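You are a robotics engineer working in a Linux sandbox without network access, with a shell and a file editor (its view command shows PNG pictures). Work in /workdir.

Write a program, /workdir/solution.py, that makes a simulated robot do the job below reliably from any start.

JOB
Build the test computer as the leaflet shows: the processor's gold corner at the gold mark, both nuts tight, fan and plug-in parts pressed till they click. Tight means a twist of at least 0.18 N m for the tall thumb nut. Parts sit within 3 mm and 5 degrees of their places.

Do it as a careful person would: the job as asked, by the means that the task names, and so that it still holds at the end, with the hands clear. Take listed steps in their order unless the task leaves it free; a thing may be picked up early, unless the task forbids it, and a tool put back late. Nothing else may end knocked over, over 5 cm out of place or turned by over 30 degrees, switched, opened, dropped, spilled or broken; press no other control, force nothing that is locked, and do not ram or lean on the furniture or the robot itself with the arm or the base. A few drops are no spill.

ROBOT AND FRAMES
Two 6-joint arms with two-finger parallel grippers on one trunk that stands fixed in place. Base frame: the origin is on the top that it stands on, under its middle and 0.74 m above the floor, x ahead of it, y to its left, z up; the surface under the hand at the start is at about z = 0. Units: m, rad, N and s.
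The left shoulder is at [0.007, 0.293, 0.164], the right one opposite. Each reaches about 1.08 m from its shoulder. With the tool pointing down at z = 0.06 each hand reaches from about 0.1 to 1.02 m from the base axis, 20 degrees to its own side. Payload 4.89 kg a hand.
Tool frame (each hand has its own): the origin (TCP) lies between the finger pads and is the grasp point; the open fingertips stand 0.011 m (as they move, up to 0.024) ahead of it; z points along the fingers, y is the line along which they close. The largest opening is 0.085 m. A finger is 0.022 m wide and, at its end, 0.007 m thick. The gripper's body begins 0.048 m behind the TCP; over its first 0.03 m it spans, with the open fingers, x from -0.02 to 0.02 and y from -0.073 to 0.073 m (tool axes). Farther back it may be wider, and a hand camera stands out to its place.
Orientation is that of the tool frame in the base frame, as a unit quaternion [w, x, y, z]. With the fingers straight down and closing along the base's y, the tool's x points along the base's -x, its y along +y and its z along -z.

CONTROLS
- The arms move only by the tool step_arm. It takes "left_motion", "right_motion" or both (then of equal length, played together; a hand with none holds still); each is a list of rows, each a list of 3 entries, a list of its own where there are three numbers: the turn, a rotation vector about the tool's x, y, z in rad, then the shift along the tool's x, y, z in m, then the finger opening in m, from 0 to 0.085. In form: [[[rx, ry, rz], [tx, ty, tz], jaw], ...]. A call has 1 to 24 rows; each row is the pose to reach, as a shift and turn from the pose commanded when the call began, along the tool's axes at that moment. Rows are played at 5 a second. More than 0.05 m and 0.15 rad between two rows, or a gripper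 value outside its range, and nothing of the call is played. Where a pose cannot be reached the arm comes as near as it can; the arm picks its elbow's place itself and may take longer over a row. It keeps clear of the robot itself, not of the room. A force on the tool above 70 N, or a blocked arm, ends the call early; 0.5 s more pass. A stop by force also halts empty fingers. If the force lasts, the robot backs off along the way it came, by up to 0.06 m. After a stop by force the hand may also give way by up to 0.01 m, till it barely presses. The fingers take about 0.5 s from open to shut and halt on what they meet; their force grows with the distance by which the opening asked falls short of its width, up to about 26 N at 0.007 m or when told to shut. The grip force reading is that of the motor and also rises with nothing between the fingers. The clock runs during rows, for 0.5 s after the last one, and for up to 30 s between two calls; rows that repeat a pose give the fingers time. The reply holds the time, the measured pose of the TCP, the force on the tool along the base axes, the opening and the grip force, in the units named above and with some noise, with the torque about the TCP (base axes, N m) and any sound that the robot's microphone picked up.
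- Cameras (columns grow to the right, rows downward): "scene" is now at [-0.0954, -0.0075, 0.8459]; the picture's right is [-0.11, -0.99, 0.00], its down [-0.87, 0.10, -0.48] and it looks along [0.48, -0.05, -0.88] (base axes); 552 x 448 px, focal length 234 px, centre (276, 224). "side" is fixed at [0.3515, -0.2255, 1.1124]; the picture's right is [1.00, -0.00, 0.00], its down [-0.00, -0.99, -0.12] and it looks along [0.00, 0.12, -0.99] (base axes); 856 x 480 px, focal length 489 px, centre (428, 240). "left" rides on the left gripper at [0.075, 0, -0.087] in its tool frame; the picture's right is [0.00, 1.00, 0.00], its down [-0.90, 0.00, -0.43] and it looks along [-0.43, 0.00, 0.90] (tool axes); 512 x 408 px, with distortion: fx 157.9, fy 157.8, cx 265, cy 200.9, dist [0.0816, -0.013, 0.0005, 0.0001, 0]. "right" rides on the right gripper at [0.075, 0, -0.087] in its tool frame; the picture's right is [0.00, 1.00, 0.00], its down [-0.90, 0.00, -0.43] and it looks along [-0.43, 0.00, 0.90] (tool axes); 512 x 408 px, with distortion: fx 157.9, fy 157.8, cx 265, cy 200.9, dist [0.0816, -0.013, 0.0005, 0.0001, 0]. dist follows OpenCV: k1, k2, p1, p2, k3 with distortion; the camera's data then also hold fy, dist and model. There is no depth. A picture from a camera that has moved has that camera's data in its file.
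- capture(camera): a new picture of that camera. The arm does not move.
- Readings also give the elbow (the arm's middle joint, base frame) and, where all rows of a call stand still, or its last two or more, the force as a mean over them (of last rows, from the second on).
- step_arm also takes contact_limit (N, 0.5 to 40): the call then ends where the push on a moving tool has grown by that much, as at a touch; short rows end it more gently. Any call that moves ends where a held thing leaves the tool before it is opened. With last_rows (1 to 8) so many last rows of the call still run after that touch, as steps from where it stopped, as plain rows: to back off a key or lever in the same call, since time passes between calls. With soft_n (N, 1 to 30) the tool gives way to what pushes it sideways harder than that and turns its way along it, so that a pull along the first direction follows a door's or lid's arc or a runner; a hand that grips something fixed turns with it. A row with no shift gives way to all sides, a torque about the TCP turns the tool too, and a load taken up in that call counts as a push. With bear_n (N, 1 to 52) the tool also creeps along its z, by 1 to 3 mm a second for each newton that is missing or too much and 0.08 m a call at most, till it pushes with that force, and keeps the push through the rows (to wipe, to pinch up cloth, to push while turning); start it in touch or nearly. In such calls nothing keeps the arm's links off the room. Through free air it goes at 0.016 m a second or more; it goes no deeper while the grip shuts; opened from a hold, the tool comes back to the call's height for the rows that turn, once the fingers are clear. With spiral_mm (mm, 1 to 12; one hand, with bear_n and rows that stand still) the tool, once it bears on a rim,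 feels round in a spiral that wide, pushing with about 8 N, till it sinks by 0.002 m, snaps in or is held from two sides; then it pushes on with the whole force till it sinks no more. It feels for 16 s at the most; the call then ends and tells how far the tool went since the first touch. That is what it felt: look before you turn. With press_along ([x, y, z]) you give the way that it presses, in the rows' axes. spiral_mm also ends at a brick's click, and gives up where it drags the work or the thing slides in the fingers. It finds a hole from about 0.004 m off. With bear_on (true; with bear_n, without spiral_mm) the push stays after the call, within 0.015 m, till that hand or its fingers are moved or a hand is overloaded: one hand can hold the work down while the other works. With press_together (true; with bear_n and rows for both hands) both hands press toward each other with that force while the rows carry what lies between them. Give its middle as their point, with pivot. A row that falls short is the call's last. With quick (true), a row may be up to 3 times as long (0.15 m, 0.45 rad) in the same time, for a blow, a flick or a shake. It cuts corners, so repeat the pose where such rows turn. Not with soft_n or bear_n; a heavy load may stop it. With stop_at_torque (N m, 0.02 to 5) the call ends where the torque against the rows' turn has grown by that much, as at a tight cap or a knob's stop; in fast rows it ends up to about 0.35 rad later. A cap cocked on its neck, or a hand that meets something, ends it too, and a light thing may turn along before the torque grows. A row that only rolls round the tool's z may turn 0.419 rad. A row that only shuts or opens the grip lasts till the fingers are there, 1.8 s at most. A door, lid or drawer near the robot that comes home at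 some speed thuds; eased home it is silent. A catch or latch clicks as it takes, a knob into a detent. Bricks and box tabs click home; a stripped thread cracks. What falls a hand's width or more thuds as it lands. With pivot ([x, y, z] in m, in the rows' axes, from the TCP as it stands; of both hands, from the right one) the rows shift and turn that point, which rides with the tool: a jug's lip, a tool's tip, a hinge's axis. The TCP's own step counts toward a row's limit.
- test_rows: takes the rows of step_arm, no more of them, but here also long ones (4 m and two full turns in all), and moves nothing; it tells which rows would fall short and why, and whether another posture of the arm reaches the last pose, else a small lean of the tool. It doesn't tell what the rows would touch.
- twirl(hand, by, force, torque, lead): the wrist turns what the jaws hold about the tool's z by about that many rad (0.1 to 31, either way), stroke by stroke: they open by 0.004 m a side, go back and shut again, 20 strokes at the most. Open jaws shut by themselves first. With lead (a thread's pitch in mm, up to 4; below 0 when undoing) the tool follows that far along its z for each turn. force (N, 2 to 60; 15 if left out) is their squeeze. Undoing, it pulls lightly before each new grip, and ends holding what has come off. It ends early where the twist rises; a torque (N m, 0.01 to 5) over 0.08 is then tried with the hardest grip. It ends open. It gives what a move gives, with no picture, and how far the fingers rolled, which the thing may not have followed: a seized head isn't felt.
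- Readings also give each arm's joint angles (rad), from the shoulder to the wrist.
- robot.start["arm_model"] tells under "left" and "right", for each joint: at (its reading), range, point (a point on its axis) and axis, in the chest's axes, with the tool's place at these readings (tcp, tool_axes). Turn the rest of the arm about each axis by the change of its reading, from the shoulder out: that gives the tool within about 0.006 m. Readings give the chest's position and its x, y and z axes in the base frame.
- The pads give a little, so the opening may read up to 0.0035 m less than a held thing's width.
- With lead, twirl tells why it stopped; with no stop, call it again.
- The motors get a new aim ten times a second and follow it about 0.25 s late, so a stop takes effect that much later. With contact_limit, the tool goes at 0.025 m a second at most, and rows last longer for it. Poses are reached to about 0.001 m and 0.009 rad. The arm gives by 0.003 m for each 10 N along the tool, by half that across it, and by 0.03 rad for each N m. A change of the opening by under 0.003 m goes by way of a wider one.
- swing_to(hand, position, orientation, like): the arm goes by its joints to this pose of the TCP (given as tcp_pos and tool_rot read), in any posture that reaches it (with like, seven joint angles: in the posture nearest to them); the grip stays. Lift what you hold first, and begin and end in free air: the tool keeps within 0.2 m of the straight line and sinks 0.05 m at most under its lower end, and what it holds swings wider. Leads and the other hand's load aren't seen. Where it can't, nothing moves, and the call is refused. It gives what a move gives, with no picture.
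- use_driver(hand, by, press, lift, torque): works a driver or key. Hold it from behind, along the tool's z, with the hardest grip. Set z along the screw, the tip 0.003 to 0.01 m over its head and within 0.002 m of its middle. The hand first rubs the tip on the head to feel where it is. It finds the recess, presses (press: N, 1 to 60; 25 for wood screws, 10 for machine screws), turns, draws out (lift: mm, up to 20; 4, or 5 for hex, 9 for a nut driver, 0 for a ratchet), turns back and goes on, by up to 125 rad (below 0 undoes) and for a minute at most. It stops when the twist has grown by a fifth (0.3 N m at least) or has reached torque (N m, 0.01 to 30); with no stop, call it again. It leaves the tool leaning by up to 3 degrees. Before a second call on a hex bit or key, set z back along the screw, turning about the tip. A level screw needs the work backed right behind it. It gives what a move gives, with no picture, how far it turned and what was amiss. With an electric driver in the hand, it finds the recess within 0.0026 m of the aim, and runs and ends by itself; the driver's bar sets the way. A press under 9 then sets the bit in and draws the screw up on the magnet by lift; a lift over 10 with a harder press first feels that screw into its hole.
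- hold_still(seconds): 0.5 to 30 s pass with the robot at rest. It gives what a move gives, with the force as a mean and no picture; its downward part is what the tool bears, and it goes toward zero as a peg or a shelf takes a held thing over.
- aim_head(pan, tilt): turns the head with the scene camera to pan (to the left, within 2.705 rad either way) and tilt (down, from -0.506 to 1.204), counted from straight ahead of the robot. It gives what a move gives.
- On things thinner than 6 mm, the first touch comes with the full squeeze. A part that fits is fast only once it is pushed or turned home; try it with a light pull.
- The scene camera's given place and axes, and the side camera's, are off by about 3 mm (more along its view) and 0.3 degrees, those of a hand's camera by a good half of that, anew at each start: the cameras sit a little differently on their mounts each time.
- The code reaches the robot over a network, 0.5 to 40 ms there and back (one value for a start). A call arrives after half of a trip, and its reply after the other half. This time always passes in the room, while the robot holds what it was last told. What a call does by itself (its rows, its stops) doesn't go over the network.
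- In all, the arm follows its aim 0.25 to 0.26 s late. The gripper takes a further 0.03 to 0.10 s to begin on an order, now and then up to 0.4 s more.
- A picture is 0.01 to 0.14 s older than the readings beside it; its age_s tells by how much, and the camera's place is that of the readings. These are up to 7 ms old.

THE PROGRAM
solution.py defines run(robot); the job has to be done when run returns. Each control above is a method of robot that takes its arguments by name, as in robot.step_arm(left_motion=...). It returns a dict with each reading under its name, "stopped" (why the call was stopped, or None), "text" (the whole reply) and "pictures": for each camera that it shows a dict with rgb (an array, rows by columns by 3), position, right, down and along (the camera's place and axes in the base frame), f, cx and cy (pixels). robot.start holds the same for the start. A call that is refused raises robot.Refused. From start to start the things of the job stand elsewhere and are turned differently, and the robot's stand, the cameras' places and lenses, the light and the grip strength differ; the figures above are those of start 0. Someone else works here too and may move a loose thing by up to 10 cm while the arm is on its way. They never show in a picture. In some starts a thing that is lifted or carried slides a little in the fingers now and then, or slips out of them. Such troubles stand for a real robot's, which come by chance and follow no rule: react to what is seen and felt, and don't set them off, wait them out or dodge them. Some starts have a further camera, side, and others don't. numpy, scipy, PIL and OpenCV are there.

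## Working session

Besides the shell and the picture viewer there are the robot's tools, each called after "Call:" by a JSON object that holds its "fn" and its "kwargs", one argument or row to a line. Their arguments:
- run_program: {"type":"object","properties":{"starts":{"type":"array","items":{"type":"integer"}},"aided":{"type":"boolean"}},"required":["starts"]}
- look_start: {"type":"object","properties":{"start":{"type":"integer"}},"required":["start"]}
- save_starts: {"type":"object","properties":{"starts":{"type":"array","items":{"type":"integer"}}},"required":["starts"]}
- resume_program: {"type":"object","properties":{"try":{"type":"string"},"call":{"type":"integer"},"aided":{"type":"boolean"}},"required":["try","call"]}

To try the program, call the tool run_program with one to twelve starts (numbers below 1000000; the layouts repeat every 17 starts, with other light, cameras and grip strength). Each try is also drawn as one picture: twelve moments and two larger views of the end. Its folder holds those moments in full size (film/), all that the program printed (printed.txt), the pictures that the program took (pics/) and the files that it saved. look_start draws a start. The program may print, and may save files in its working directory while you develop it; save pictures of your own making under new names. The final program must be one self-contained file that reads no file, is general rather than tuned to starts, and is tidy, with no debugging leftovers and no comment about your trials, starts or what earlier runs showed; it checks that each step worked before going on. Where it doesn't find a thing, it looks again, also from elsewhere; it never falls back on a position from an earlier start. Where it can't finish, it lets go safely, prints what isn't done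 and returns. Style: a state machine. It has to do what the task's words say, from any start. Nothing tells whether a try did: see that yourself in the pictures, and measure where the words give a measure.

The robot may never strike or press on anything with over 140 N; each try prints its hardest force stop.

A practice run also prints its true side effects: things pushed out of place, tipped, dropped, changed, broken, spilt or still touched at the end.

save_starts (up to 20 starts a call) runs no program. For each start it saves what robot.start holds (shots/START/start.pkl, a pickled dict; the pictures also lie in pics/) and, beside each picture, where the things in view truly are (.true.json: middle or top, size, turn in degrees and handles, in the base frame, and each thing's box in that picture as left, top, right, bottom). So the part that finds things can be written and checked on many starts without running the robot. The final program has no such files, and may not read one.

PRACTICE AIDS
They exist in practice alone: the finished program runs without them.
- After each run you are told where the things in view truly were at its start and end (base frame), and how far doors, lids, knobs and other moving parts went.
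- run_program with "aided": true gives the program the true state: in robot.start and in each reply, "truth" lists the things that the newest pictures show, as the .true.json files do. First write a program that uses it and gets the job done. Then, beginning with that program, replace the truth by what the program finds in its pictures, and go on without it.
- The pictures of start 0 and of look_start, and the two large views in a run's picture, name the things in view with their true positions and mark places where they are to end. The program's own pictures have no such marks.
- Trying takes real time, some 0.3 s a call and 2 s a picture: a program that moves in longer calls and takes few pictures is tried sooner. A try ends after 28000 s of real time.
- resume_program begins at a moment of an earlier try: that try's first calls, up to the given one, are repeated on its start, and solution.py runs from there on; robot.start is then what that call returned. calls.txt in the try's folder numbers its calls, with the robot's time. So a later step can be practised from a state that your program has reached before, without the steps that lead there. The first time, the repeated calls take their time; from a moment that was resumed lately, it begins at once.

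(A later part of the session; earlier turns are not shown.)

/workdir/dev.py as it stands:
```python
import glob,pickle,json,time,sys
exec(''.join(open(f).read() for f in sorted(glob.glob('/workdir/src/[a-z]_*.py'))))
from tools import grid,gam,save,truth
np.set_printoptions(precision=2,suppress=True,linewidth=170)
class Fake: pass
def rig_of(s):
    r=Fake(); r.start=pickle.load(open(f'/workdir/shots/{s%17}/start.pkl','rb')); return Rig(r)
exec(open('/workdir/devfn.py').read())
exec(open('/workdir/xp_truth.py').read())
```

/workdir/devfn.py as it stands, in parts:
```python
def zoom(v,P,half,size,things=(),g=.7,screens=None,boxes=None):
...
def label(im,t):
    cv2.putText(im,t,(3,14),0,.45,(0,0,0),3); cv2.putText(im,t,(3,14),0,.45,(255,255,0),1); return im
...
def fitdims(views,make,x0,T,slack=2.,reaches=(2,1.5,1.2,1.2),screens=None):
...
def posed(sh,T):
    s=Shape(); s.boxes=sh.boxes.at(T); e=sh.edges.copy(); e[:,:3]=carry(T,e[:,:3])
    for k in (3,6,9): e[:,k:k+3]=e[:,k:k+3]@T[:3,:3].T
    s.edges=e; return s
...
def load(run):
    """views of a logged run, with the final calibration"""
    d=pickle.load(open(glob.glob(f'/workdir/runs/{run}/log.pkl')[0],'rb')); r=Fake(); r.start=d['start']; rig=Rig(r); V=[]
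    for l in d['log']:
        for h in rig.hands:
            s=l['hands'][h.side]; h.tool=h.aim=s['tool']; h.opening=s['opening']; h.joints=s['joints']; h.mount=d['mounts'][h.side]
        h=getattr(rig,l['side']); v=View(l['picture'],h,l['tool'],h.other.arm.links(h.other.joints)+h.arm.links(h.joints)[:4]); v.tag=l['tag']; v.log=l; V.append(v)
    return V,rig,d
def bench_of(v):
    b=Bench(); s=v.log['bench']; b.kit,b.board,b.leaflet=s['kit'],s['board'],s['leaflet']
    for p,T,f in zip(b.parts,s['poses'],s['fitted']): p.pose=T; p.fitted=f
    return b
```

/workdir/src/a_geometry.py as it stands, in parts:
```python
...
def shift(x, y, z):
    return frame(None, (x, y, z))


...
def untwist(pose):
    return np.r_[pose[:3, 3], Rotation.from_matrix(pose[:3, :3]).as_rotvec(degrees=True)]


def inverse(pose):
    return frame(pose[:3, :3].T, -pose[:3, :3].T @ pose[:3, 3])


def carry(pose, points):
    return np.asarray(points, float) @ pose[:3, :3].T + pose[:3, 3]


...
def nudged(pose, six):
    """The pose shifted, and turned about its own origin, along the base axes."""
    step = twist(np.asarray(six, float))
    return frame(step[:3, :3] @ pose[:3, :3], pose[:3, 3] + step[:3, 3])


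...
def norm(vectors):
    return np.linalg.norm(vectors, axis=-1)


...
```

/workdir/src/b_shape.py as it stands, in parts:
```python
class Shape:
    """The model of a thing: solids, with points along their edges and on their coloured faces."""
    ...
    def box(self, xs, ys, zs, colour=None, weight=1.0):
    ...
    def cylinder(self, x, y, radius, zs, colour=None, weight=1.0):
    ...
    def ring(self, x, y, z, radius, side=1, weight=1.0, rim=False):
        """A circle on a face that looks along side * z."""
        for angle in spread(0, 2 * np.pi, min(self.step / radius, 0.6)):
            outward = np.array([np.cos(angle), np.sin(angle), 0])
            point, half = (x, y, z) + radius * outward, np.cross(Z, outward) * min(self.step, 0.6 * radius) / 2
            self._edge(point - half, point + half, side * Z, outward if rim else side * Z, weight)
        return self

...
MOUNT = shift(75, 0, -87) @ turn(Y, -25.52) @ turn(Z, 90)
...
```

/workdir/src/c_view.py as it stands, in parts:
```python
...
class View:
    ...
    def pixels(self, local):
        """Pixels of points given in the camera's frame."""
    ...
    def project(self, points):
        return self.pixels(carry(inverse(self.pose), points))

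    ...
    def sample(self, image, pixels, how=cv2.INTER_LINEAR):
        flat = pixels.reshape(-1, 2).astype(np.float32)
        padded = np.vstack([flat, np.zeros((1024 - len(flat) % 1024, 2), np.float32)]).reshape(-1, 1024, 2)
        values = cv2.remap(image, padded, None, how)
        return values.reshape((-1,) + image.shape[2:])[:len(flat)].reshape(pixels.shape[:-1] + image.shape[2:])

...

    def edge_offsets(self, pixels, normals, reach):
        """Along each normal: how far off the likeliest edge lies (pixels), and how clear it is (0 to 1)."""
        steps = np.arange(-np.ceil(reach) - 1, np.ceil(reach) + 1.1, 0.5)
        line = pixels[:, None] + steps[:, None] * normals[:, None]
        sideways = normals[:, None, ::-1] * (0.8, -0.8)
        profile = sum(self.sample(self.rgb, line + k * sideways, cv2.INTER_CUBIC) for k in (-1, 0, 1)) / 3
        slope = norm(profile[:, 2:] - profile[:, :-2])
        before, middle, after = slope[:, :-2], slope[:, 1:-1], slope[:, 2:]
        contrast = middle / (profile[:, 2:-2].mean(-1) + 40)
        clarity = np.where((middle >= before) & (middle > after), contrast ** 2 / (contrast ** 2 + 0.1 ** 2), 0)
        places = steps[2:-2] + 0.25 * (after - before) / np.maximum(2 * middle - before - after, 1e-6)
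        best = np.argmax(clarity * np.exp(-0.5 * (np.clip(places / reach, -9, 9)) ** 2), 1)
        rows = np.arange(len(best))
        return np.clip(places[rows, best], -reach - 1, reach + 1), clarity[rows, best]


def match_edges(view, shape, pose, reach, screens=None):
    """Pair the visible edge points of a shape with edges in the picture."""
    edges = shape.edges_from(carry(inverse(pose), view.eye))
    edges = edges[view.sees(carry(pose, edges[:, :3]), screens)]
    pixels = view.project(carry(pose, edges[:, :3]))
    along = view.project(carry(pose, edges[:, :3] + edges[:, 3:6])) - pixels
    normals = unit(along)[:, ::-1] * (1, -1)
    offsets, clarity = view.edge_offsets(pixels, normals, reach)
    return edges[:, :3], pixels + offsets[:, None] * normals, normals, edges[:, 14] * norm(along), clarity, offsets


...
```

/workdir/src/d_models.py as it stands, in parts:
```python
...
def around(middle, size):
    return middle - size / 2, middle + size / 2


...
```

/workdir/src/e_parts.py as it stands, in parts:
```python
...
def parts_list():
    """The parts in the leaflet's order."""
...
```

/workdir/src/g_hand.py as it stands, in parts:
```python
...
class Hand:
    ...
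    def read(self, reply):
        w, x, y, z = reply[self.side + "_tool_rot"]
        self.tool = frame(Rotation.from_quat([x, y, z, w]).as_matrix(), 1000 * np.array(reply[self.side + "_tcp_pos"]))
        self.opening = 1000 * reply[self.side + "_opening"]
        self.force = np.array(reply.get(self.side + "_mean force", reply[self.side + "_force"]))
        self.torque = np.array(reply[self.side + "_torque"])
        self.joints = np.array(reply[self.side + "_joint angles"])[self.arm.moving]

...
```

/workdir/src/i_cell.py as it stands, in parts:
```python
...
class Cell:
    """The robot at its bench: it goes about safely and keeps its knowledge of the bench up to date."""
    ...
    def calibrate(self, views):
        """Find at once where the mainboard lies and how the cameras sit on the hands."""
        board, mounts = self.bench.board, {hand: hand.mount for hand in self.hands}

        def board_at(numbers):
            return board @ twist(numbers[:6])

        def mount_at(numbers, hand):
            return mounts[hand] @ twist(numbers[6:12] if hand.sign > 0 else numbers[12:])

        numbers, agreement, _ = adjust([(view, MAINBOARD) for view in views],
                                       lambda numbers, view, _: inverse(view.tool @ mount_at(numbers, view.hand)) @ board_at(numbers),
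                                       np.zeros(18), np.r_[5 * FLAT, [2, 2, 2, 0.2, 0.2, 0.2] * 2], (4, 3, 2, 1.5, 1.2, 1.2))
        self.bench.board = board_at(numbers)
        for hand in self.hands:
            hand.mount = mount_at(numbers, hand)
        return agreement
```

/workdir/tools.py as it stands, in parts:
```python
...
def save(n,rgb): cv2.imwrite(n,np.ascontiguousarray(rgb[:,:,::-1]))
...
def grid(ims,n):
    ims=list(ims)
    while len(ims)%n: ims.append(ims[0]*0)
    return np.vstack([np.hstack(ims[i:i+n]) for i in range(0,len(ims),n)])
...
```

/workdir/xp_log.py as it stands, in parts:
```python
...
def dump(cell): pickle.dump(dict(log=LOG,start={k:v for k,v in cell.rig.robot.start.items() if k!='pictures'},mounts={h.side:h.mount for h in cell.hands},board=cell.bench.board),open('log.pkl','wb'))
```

View /workdir/v/a.png

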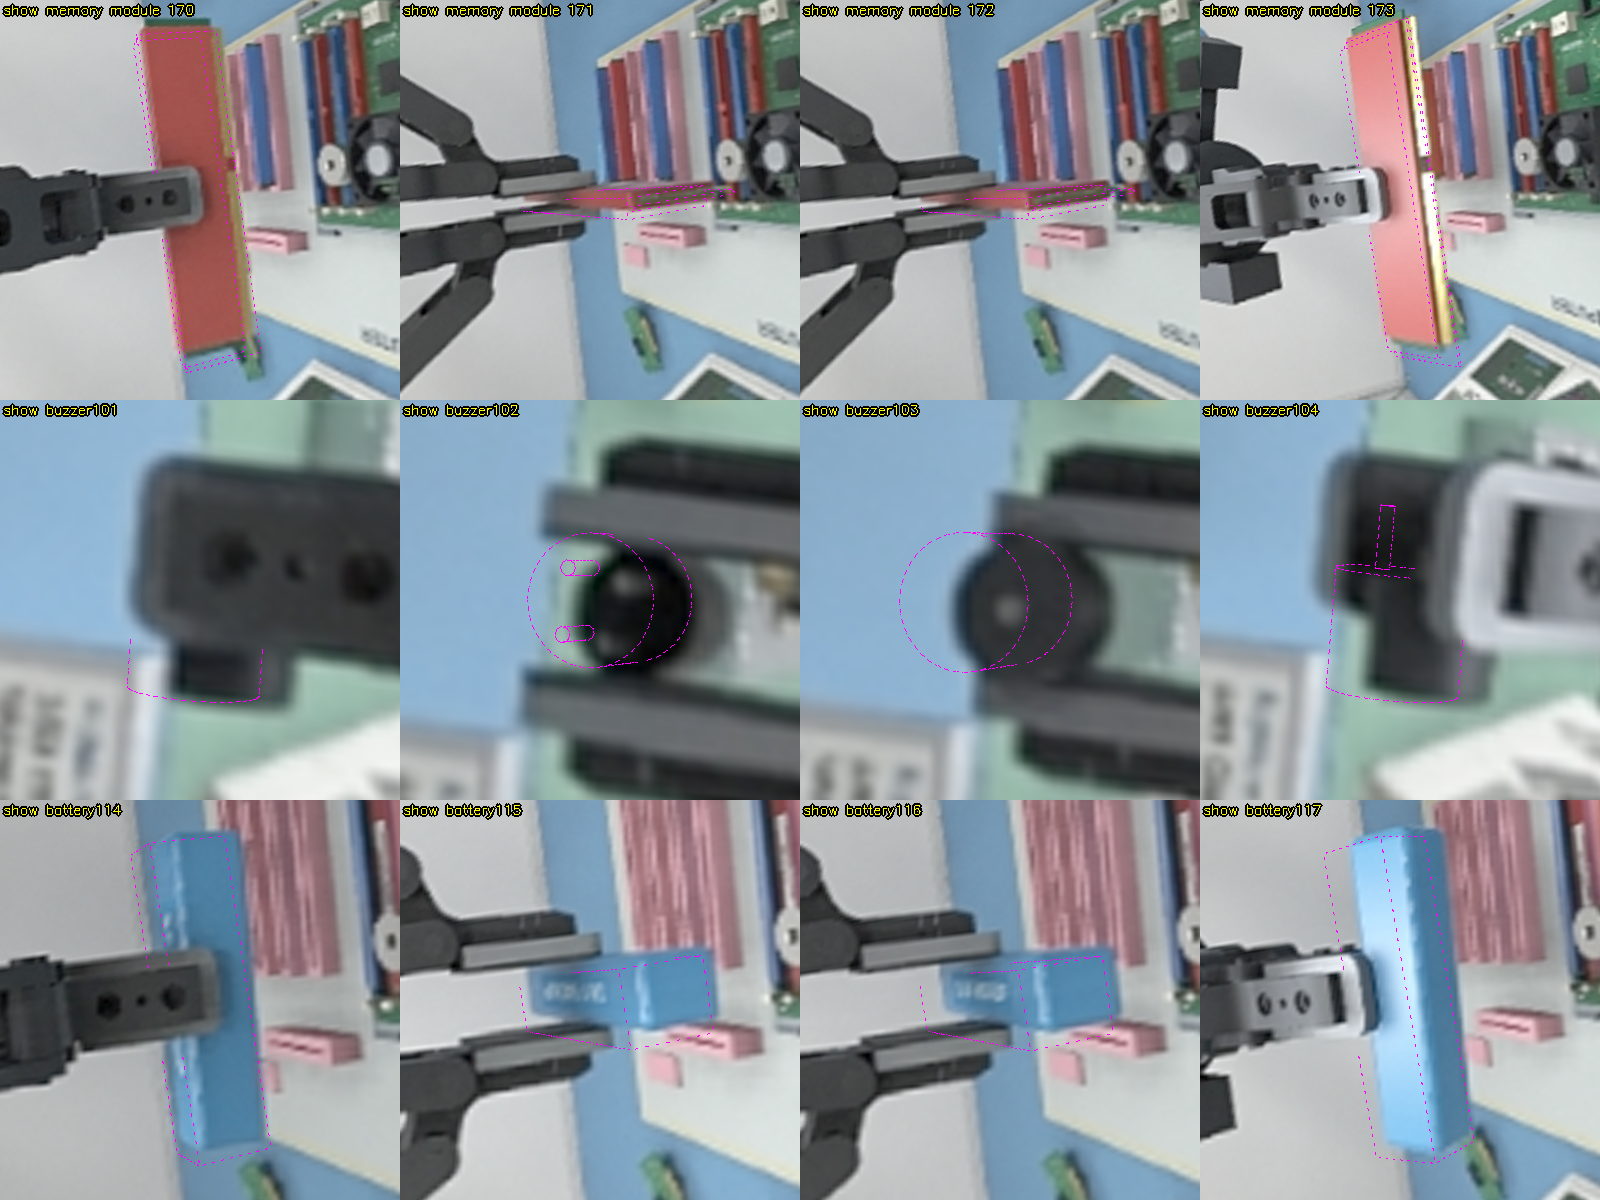

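View /workdir/v/b.png

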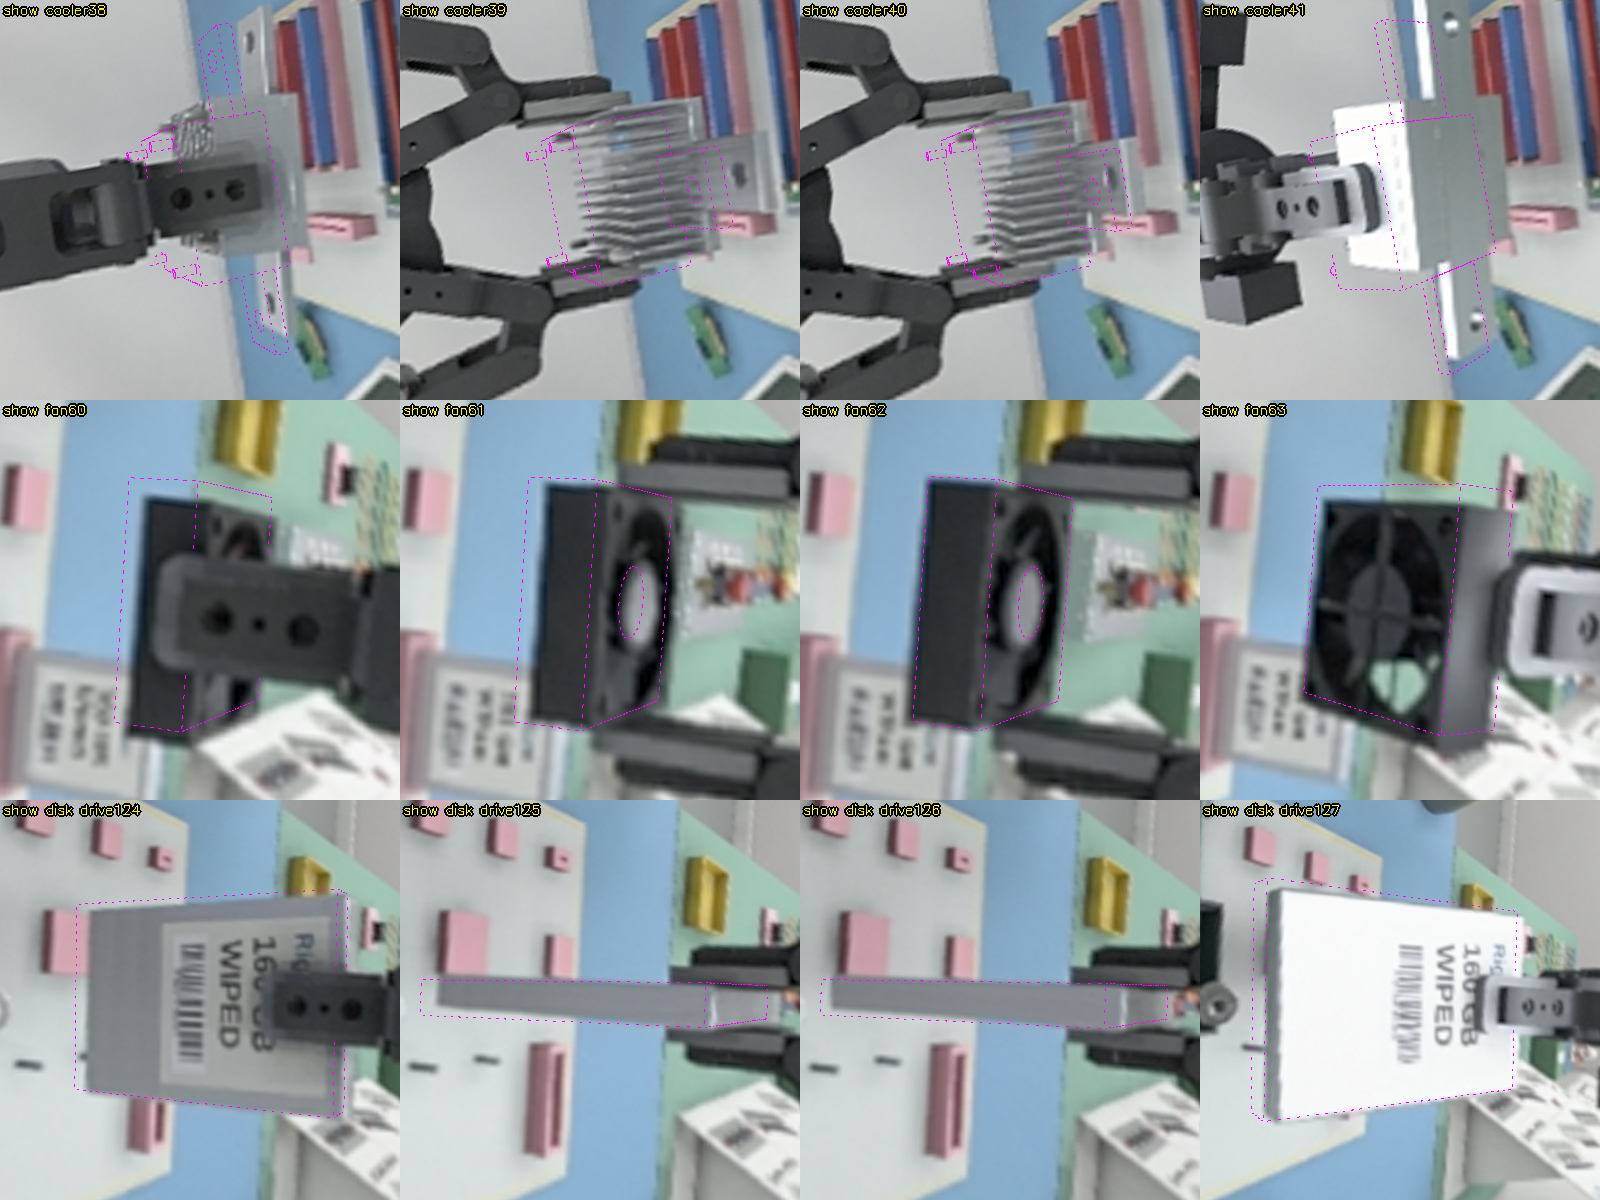

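```bash
cd /workdir && cat > q2.py <<'E'
from dev import *
for s in (0,2,5,6,7,10,11,13,14,15):
    V,rig,d=load(f'006_start{s}'); c=Fake(); c.hands=rig.hands; c.bench=bench_of(V[3]); out=[]
    for tags in (('board',),('board','survey'),('board','survey','first')):
        for h in rig.hands: h.mount=MOUNT
        c.bench.board=c.bench.kit; t=time.time()
        W=[v for v in V if v.tag in tags]
        a=Cell.calibrate(c,W); print(s,len(W),'%.2f'%a,untwist(inverse(c.bench.kit)@c.bench.board),*[untwist(inverse(MOUNT)@h.mount) for h in c.hands],'%.1f'%(time.time()-t))
E
python3 q2.py
```

```text
0 6 0.67 [ 0.27  1.03 -0.   -0.03  0.08 -2.16] [ 3.75  0.51 -0.39 -0.05 -0.87  2.  ] [ 2.6   1.22 -1.63 -0.25 -0.62  1.97] 2.4
0 16 0.62 [ 0.28  0.53  0.   -0.24  0.09 -0.12] [ 2.22  0.07 -0.45 -0.3  -0.03 -0.01] [ 1.01  1.14 -1.53 -0.07  0.18  0.09] 5.8
0 18 0.63 [ 0.28  0.57 -0.   -0.26  0.04 -0.14] [ 1.81  0.09 -0.49 -0.3   0.07  0.05] [ 0.74  1.08 -1.6  -0.13  0.24  0.16] 5.9
2 6 0.80 [ 0.02  0.05 -0.   -0.01 -0.01 -0.07] [0.95 0.1  0.81 0.07 0.   0.28] [ 0.04  1.43  0.08 -0.11  0.08  0.  ] 2.4
2 16 0.77 [ 0.02  0.03 -0.   -0.01 -0.03 -0.01] [ 1.05  0.01  0.72  0.03 -0.    0.2 ] [-0.12  1.26 -0.04 -0.18  0.14 -0.04] 5.4
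2 18 0.76 [ 0.03  0.04 -0.   -0.   -0.02 -0.02] [ 1.05  0.12  0.75  0.06 -0.01  0.22] [-0.2   1.3  -0.04 -0.17  0.16 -0.02] 6.4
5 6 0.70 [ 0.28  0.08  0.    0.03 -0.03 -0.13] [ 2.56 -0.62  1.3  -0.06 -0.31 -0.38] [ 0.36 -1.07  0.98  0.09  0.13  0.08] 2.3
5 16 0.70 [ 0.22  0.06  0.    0.11 -0.07 -0.03] [ 1.05 -0.29  1.31  0.02  0.07 -0.15] [ 0.26 -1.1   0.95  0.09  0.18  0.  ] 5.7
5 18 0.70 [ 0.25  0.03  0.    0.04 -0.07 -0.01] [1.21 1.37 0.55 0.36 0.13 0.05] [ 0.39 -0.98  0.94  0.13  0.14 -0.03] 6.5
6 6 0.63 [ 0.22 -0.05 -0.   -0.01  0.    0.25] [ 1.67  0.32 -1.33 -0.15 -0.29 -0.65] [-2.78  0.39  0.02  0.03  0.13 -0.27] 2.3
6 16 0.63 [ 0.12 -0.03 -0.    0.02 -0.04  0.08] [ 1.15  1.07 -1.35  0.01 -0.21 -0.24] [-2.73  0.64  0.03  0.11  0.07 -0.08] 5.6
6 18 0.62 [ 0.14 -0.03 -0.    0.01 -0.07  0.05] [ 1.11  1.78 -1.48  0.16 -0.19 -0.09] [-2.75  0.57  0.    0.08  0.07 -0.04] 6.4
7 6 0.70 [ 0.14  0.14  0.    0.02 -0.06 -0.35] [ 1.16 -0.79 -1.48 -0.14 -0.22  0.4 ] [-1.82 -0.47  1.09 -0.18 -0.09  0.39] 2.3
7 16 0.69 [ 0.11  0.08  0.   -0.02 -0.08 -0.06] [ 0.77 -0.79 -1.55 -0.15 -0.06  0.16] [-1.87 -1.09  0.98 -0.4  -0.03  0.08] 5.3
7 18 0.69 [ 0.11  0.07  0.   -0.03 -0.09 -0.05] [ 0.63 -0.79 -1.58 -0.15 -0.02  0.16] [-1.8  -1.22  0.94 -0.44 -0.06  0.08] 5.9
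10 6 0.76 [ 0.07  0.04  0.   -0.03 -0.03 -0.31] [ 2.08 -2.07  2.01 -0.11 -0.18  0.15] [ 1.15  0.71  0.2  -0.07 -0.09  0.34] 2.3
10 16 0.74 [ 0.01 -0.06  0.   -0.05 -0.04 -0.02] [ 1.74 -2.01  1.97 -0.08 -0.03 -0.11] [ 1.12  0.52  0.09 -0.11 -0.04  0.06] 5.7
10 18 0.74 [ 0.03 -0.06  0.   -0.04 -0.03 -0.01] [ 1.63 -1.95  1.97 -0.07 -0.01 -0.1 ] [ 0.94  0.65  0.12 -0.08  0.01  0.08] 6.6
11 6 0.79 [ 0.12  0.04 -0.   -0.03 -0.05  0.12] [-0.61  0.51  1.15  0.1  -0.03 -0.03] [ 0.15 -2.56  1.72 -0.09  0.06 -0.09] 2.1
11 16 0.77 [ 0.1   0.02 -0.    0.02 -0.08  0.06] [-0.72  0.58  1.12  0.12 -0.02  0.05] [ 0.19 -2.89  1.63 -0.19  0.04 -0.04] 4.9
11 18 0.77 [ 0.11  0.02 -0.    0.03 -0.08  0.06] [-1.08  0.65  1.11  0.14  0.07  0.11] [ 0.08 -2.87  1.63 -0.19  0.07 -0.02] 6.4
13 6 0.82 [ 0.09 -0.03  0.    0.01 -0.03 -0.01] [ 0.09 -0.51  0.06 -0.01  0.09  0.06] [ 0.83  1.78 -1.53 -0.08  0.11  0.16] 2.3
13 16 0.80 [ 0.09 -0.06 -0.   -0.   -0.04  0.01] [ 0.31 -0.53  0.02 -0.01  0.03  0.01] [ 0.84  1.62 -1.63 -0.14  0.1   0.15] 5.8
13 18 0.80 [ 0.09 -0.07 -0.    0.02 -0.05  0.02] [-0.09 -0.53 -0.   -0.02  0.14  0.05] [ 0.71  1.63 -1.62 -0.13  0.13  0.16] 6.5
14 6 0.59 [ 0.18  0.05 -0.   -0.09 -0.01  0.2 ] [ 1.13  2.72 -1.32  0.39  0.09 -0.3 ] [ 2.25  0.38  1.78  0.13  0.03 -0.19] 2.2
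14 16 0.64 [ 0.19  0.1   0.    0.01 -0.04 -0.02] [ 1.99  0.83  0.01 -0.08  0.15 -0.04] [ 2.26  0.07  1.66  0.   -0.    0.02] 5.6
14 18 0.64 [ 0.2   0.07  0.    0.02 -0.05  0.02] [ 2.01  1.1   0.09 -0.02  0.14 -0.03] [2.15 0.19 1.69 0.05 0.03 0.  ] 6.0
15 6 0.81 [ 0.   -0.05  0.   -0.03 -0.01 -0.12] [-0.57 -0.57 -0.36 -0.09  0.01  0.06] [ 1.16  0.21 -2.22 -0.03  0.11  0.03] 1.8
15 16 0.79 [-0.01 -0.06  0.   -0.01 -0.02  0.02] [-0.87 -0.77 -0.47 -0.17  0.13 -0.05] [ 0.95  0.11 -2.25 -0.06  0.2  -0.08] 5.2
15 18 0.78 [-0.01 -0.06  0.   -0.01 -0.02  0.01] [-0.9  -0.74 -0.47 -0.16  0.13 -0.04] [ 0.94  0.1  -2.25 -0.06  0.2  -0.08] 6.3
```

```bash
cd /workdir && cat > q3.py <<'E'
from dev import *
ims=[]
for s in (0,2,5,6,7,10,11,13,14,15):
    V,rig,d=load(f'006_start{s}'); b=bench_of(V[3]); W=[v for v in V if v.tag=='survey']
    xs,ys=np.arange(280,-280,-1.4),np.arange(520,-520,-1.4); G=carry(b.kit,np.stack([*np.meshgrid(xs,ys,indexing='ij'),np.full((len(xs),len(ys)),8.)],-1))
    best=np.full(G.shape[:2],1e9); out=np.zeros(G.shape)
    for v in W:
        px=v.project(G); ok=v.sample(v.free,px,cv2.INTER_NEAREST)>0; dd=np.where(ok&(px[...,1]<215),norm(G-v.eye),2e9); m=dd<best; best[m]=dd[m]; out[m]=v.sample(v.rgb,px)[m]
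    ims.append(label(out.astype(np.uint8),str(s)))
save('v/a.png',grid(ims,2))
E
python3 q3.py
```

```text
(no output)
```

View /workdir/v/a.png

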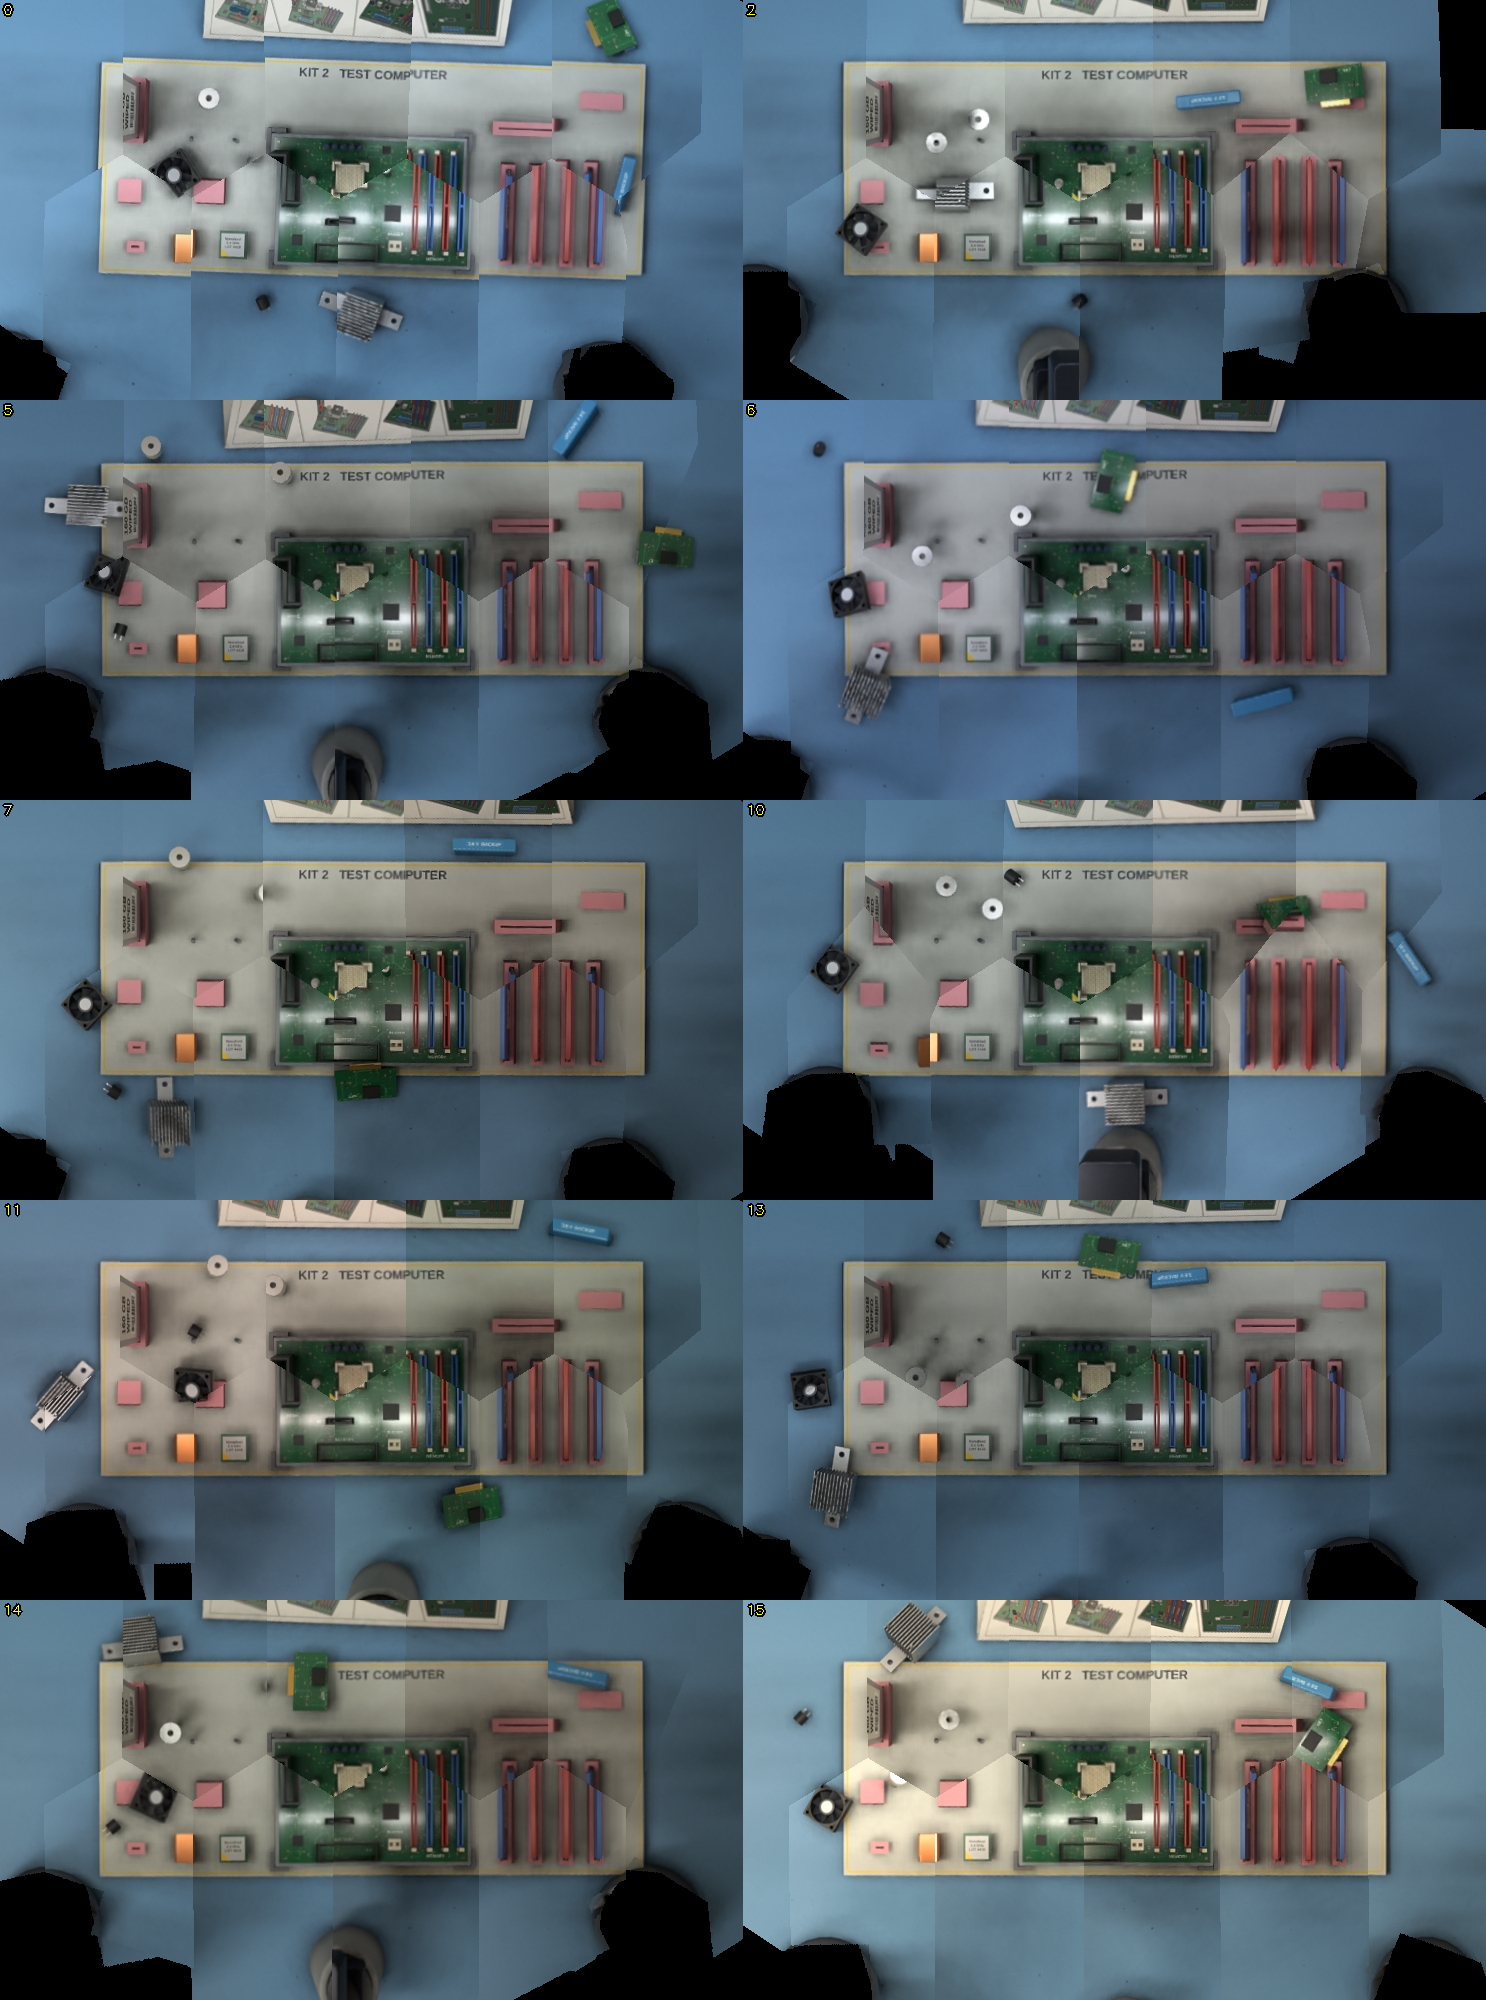

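```bash
cd /workdir && python3 - <<'E'
s=open('src/c_view.py').read()
old=s[s.index("    def edge_offsets"):s.index("def match_edges")]
new='''    def edge_offsets(self, pixels, normals, lengths, reach):
        """Along each normal: how far off the likeliest edge lies (pixels), and how clear it is (0 to 1)."""
        steps = np.arange(-np.ceil(reach) - 2, np.ceil(reach) + 2.1, 0.5)
        line = pixels[:, None] + steps[:, None] * normals[:, None]
        sideways = normals[:, None, ::-1] * (0.8, -0.8)
        profile = sum(self.sample(self.rgb, line + k * sideways, cv2.INTER_CUBIC) for k in (-1, 0, 1)) / 3
        slope = norm(profile[:, 2:] - profile[:, :-2])
        before, middle, after = slope[:, :-2], slope[:, 1:-1], slope[:, 2:]
        contrast = middle / (profile[:, 2:-2].mean(-1) + 40)
        clarity = np.where((middle >= before) & (middle > after), contrast ** 2 / (contrast ** 2 + 0.1 ** 2), 0)
        places = steps[2:-2] + 0.25 * (after - before) / np.maximum(2 * middle - before - after, 1e-6)
        rows, expected = np.arange(len(pixels)), np.zeros(len(pixels))
        if reach > 2 and len(pixels):
            # All points vote on a common shift, lest they settle on a neighbouring edge.
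            shifts = np.array([way for way in itertools.product(steps, steps) if np.hypot(*way) <= reach])
            columns = np.rint(2 * (normals @ shifts.T - steps[2])).astype(int)
            votes = lengths @ ndimage.gaussian_filter1d(clarity, 1.2, axis=1)[rows[:, None], columns]
            expected = normals @ shifts[np.argmax(votes * (1 - 0.15 * (norm(shifts) / reach) ** 2))]
        best = np.argmax(clarity * np.exp(-0.5 * np.clip((places - expected[:, None]) / min(reach, 1 + 0.2 * reach), -9, 9) ** 2), 1)
        return np.clip(places[rows, best], -reach - 1, reach + 1), clarity[rows, best]


'''
s=s.replace(old,new).replace('''    offsets, clarity = view.edge_offsets(pixels, normals, reach)
    return edges[:, :3], pixels + offsets[:, None] * normals, normals, edges[:, 14] * norm(along), clarity, offsets''','''    lengths = edges[:, 14] * norm(along)
    offsets, clarity = view.edge_offsets(pixels, normals, lengths, reach)
    return edges[:, :3], pixels + offsets[:, None] * normals, normals, lengths, clarity, offsets''')
open('src/c_view.py','w').write(s)
s=open('src/i_cell.py').read().replace("(4, 3, 2, 1.5, 1.2, 1.2))","(6, 4, 3, 2, 1.5, 1.2, 1.2))")
open('src/i_cell.py','w').write(s)
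E
cat > q2.py <<'E'
from dev import *
M={}
for s in (0,2,5,6,7,10,11,13,14,15):
    V,rig,d=load(f'006_start{s}'); c=Fake(); c.hands=rig.hands; c.bench=bench_of(V[3]); out=[]
    for tags in (('board','survey'),('board','survey','first')):
        for h in rig.hands: h.mount=MOUNT
        c.bench.board=c.bench.kit@shift(1,-1,0); t=time.time()
        W=[v for v in V if v.tag in tags]
        a=Cell.calibrate(c,W); print(s,len(W),'%.2f'%a,untwist(inverse(c.bench.kit)@c.bench.board),*[untwist(inverse(MOUNT)@h.mount) for h in c.hands],'%.1f'%(time.time()-t))
    f=f'runs/006_start{s}/log.pkl'; d['mounts']={h.side:h.mount for h in rig.hands}; d['board']=c.bench.board; pickle.dump(d,open(f,'wb'))
E
python3 q2.py
```

```text
0 16 0.79 [ 0.12 -0.15 -0.   -0.02  0.02  0.04] [ 1.59  1.29 -0.08 -0.16  0.01 -0.  ] [ 0.49  2.28 -1.3  -0.19  0.23 -0.02] 4.8
0 18 0.78 [ 0.13 -0.14 -0.   -0.02  0.01  0.03] [ 1.4   1.36 -0.08 -0.14  0.06  0.04] [ 0.47  2.26 -1.3  -0.2   0.23 -0.  ] 5.3
2 16 0.77 [ 0.02  0.04 -0.   -0.01 -0.03 -0.01] [ 1.04  0.    0.72  0.03 -0.    0.2 ] [-0.13  1.24 -0.05 -0.18  0.14 -0.03] 4.9
2 18 0.76 [ 0.03  0.04 -0.   -0.   -0.02 -0.03] [ 1.05  0.12  0.75  0.06 -0.01  0.22] [-0.2   1.29 -0.04 -0.17  0.16 -0.01] 5.4
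5 16 0.77 [ 0.2   0.05  0.    0.03 -0.07 -0.03] [ 0.91 -1.38 -1.23 -0.06  0.29 -0.03] [ 0.36 -1.05  0.92  0.1   0.15 -0.01] 5.4
5 18 0.77 [ 0.2   0.05  0.    0.02 -0.04 -0.04] [ 1.13 -1.27 -1.2  -0.02  0.24 -0.05] [ 0.42 -0.98  0.93  0.12  0.14 -0.02] 5.6
6 16 0.63 [ 0.15 -0.04 -0.   -0.02 -0.06  0.07] [ 1.03  1.89 -1.72  0.15 -0.14 -0.09] [-2.62  0.66  0.02  0.11  0.04 -0.08] 5.3
6 18 0.62 [ 0.14 -0.03 -0.   -0.01 -0.07  0.05] [ 1.14  1.94 -1.63  0.18 -0.18 -0.07] [-2.72  0.59 -0.    0.09  0.06 -0.05] 5.8
7 16 0.76 [ 0.1  -0.06  0.   -0.03 -0.   -0.03] [ 0.57 -0.84 -1.73 -0.17 -0.01  0.14] [-1.96  3.23  2.75  0.07 -0.03  0.03] 5.3
7 18 0.76 [ 0.1  -0.07  0.   -0.04 -0.01 -0.02] [ 0.49 -0.83 -1.75 -0.17  0.01  0.14] [-1.91  3.17  2.73  0.05 -0.04  0.03] 5.4
10 16 0.74 [ 0.01 -0.06  0.   -0.05 -0.04 -0.02] [ 1.74 -2.    1.97 -0.08 -0.03 -0.11] [ 1.13  0.52  0.09 -0.11 -0.04  0.06] 5.2
10 18 0.74 [ 0.03 -0.06  0.   -0.04 -0.04 -0.  ] [ 1.62 -1.95  1.97 -0.06 -0.01 -0.1 ] [ 0.95  0.65  0.12 -0.08  0.01  0.08] 6.1
11 16 0.77 [ 0.1   0.02 -0.    0.02 -0.08  0.06] [-0.72  0.58  1.12  0.12 -0.02  0.05] [ 0.19 -2.88  1.63 -0.19  0.04 -0.04] 6.7
11 18 0.77 [ 0.11  0.02 -0.    0.03 -0.08  0.06] [-1.08  0.66  1.11  0.14  0.07  0.11] [ 0.08 -2.87  1.63 -0.19  0.07 -0.02] 6.1
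13 16 0.80 [ 0.09 -0.06  0.    0.   -0.04  0.  ] [ 0.31 -0.53  0.02 -0.02  0.03  0.01] [ 0.83  1.6  -1.63 -0.14  0.1   0.16] 5.4
13 18 0.80 [ 0.09 -0.07 -0.    0.02 -0.05  0.02] [-0.09 -0.53 -0.   -0.02  0.14  0.05] [ 0.71  1.62 -1.62 -0.14  0.13  0.16] 6.1
14 16 0.70 [ 0.19 -0.09  0.    0.01 -0.05  0.02] [ 2.34  2.01  0.69  0.1  -0.01  0.  ] [ 2.17  0.2   1.6   0.06  0.   -0.  ] 5.5
14 18 0.69 [ 0.2  -0.1   0.    0.02 -0.06  0.05] [2.1  1.98 0.66 0.09 0.06 0.01] [ 2.1   0.29  1.62  0.09  0.03 -0.02] 7.0
15 16 0.79 [-0.01 -0.06  0.   -0.01 -0.02  0.01] [-0.87 -0.77 -0.47 -0.17  0.13 -0.05] [ 0.96  0.11 -2.25 -0.06  0.19 -0.08] 7.1
15 18 0.78 [-0.01 -0.06  0.   -0.01 -0.02  0.01] [-0.9  -0.74 -0.47 -0.16  0.13 -0.04] [ 0.94  0.1  -2.25 -0.06  0.2  -0.08] 6.9
```

```bash
cd /workdir && cat > q1.py <<'E'
from dev import *
V,rig,d=load('006_start0')
P={p.name:p for p in parts_list()}
def held(v):
    for s,h in v.log['hands'].items():
        if h['part']: return P[h['part']],h['tool'],h['carried']
def both(idx,make,x0,slack=2):
    W=[V[i] for i in idx]; p,_,C=held(W[0]); tools=[held(v)[1] for v in W]; n=len(x0)
    x,e=fitdims(W,lambda *x: posed(make(*x[:n]),nudged(C,x[n:])),list(x0)+[0]*6,tools,np.r_[np.broadcast_to(slack,n),(3,3,3,5,5,5)],(4,3,2.5,2,1.5,1.2,1.2))
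    print(p.name,x[:n],x[n:],e); return make(*x[:n]),[t@nudged(C,x[n:]) for t in tools],W
ims=[]
def draw(r,half,which,off=(0,0,0)):
    sh,Ts,W=r
    for k in which: ims.append(label(zoom(W[k],carry(Ts[k],sh.edges[:,:3].mean(0)+off),half,400,[(sh,Ts[k])]),W[k].tag))
r=both([69,70,71,72,73,74],lambda L,w,z0,z1,l,t,z2:Shape(2).box(around(0,L),around(0,w),(z0,z1)).box(around(0,l),around(0,t),(0,z2)),[127,6,6,33,133,1.6,32])
draw(r,25,[1],(55,0,0)); draw(r,25,[1],(-55,0,0)); draw(r,25,[4],(0,0,0)); draw(r,25,[2],(55,0,0))
r=both([113,114,115,116,117,118],lambda a,b,c:Shape(2).box(around(0,a),around(0,b),(0,c)),[18,85,19]); draw(r,55,[1,2,4])
r=both([123,124,125,126,127,128],lambda a,b,c:Shape(2).box(around(0,a),around(0,b),(0,c)),[70,12,100]); draw(r,65,[1])
r=both([59,60,61,62,63,64],lambda a,b,c,h:Shape(2).box(around(0,a),around(0,b),(0,c)).ring(0,0,c,h),[50,50,15,8]); draw(r,40,[4])
r=both([100,101,102,103,104,105,106,108],lambda r,a,b,p:Shape(1).cylinder(0,0,r,(a,b)).cylinder(0,p,.9,(0,a)).cylinder(0,-p,.9,(0,a)),[8.3,8,23,4]); draw(r,18,[2,5,6])
save('v/a.png',grid(ims,4))
E
python3 q1.py
```

```text
memory module 1 [125.72   5.69   5.55  33.15 133.53   0.11  32.04] [ 1.71 -0.09 -1.88  0.26  0.15  0.02] 0.22
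battery [17.33 83.83 18.18] [-1.08 -0.13  1.02  0.49 -0.51 -0.25] 0.35
disk drive [68.65 11.74 98.57] [-2.7   0.26 -2.17 -0.23 -1.88  0.39] 0.22
fan [51.97 49.4  14.23  8.4 ] [-3.47  0.16  0.83  0.24  1.11 -0.22] 0.45
buzzer [ 8.09  7.05 21.79  3.85] [-0.62  0.08 -3.89 -2.15  0.22  0.58] 0.3
```

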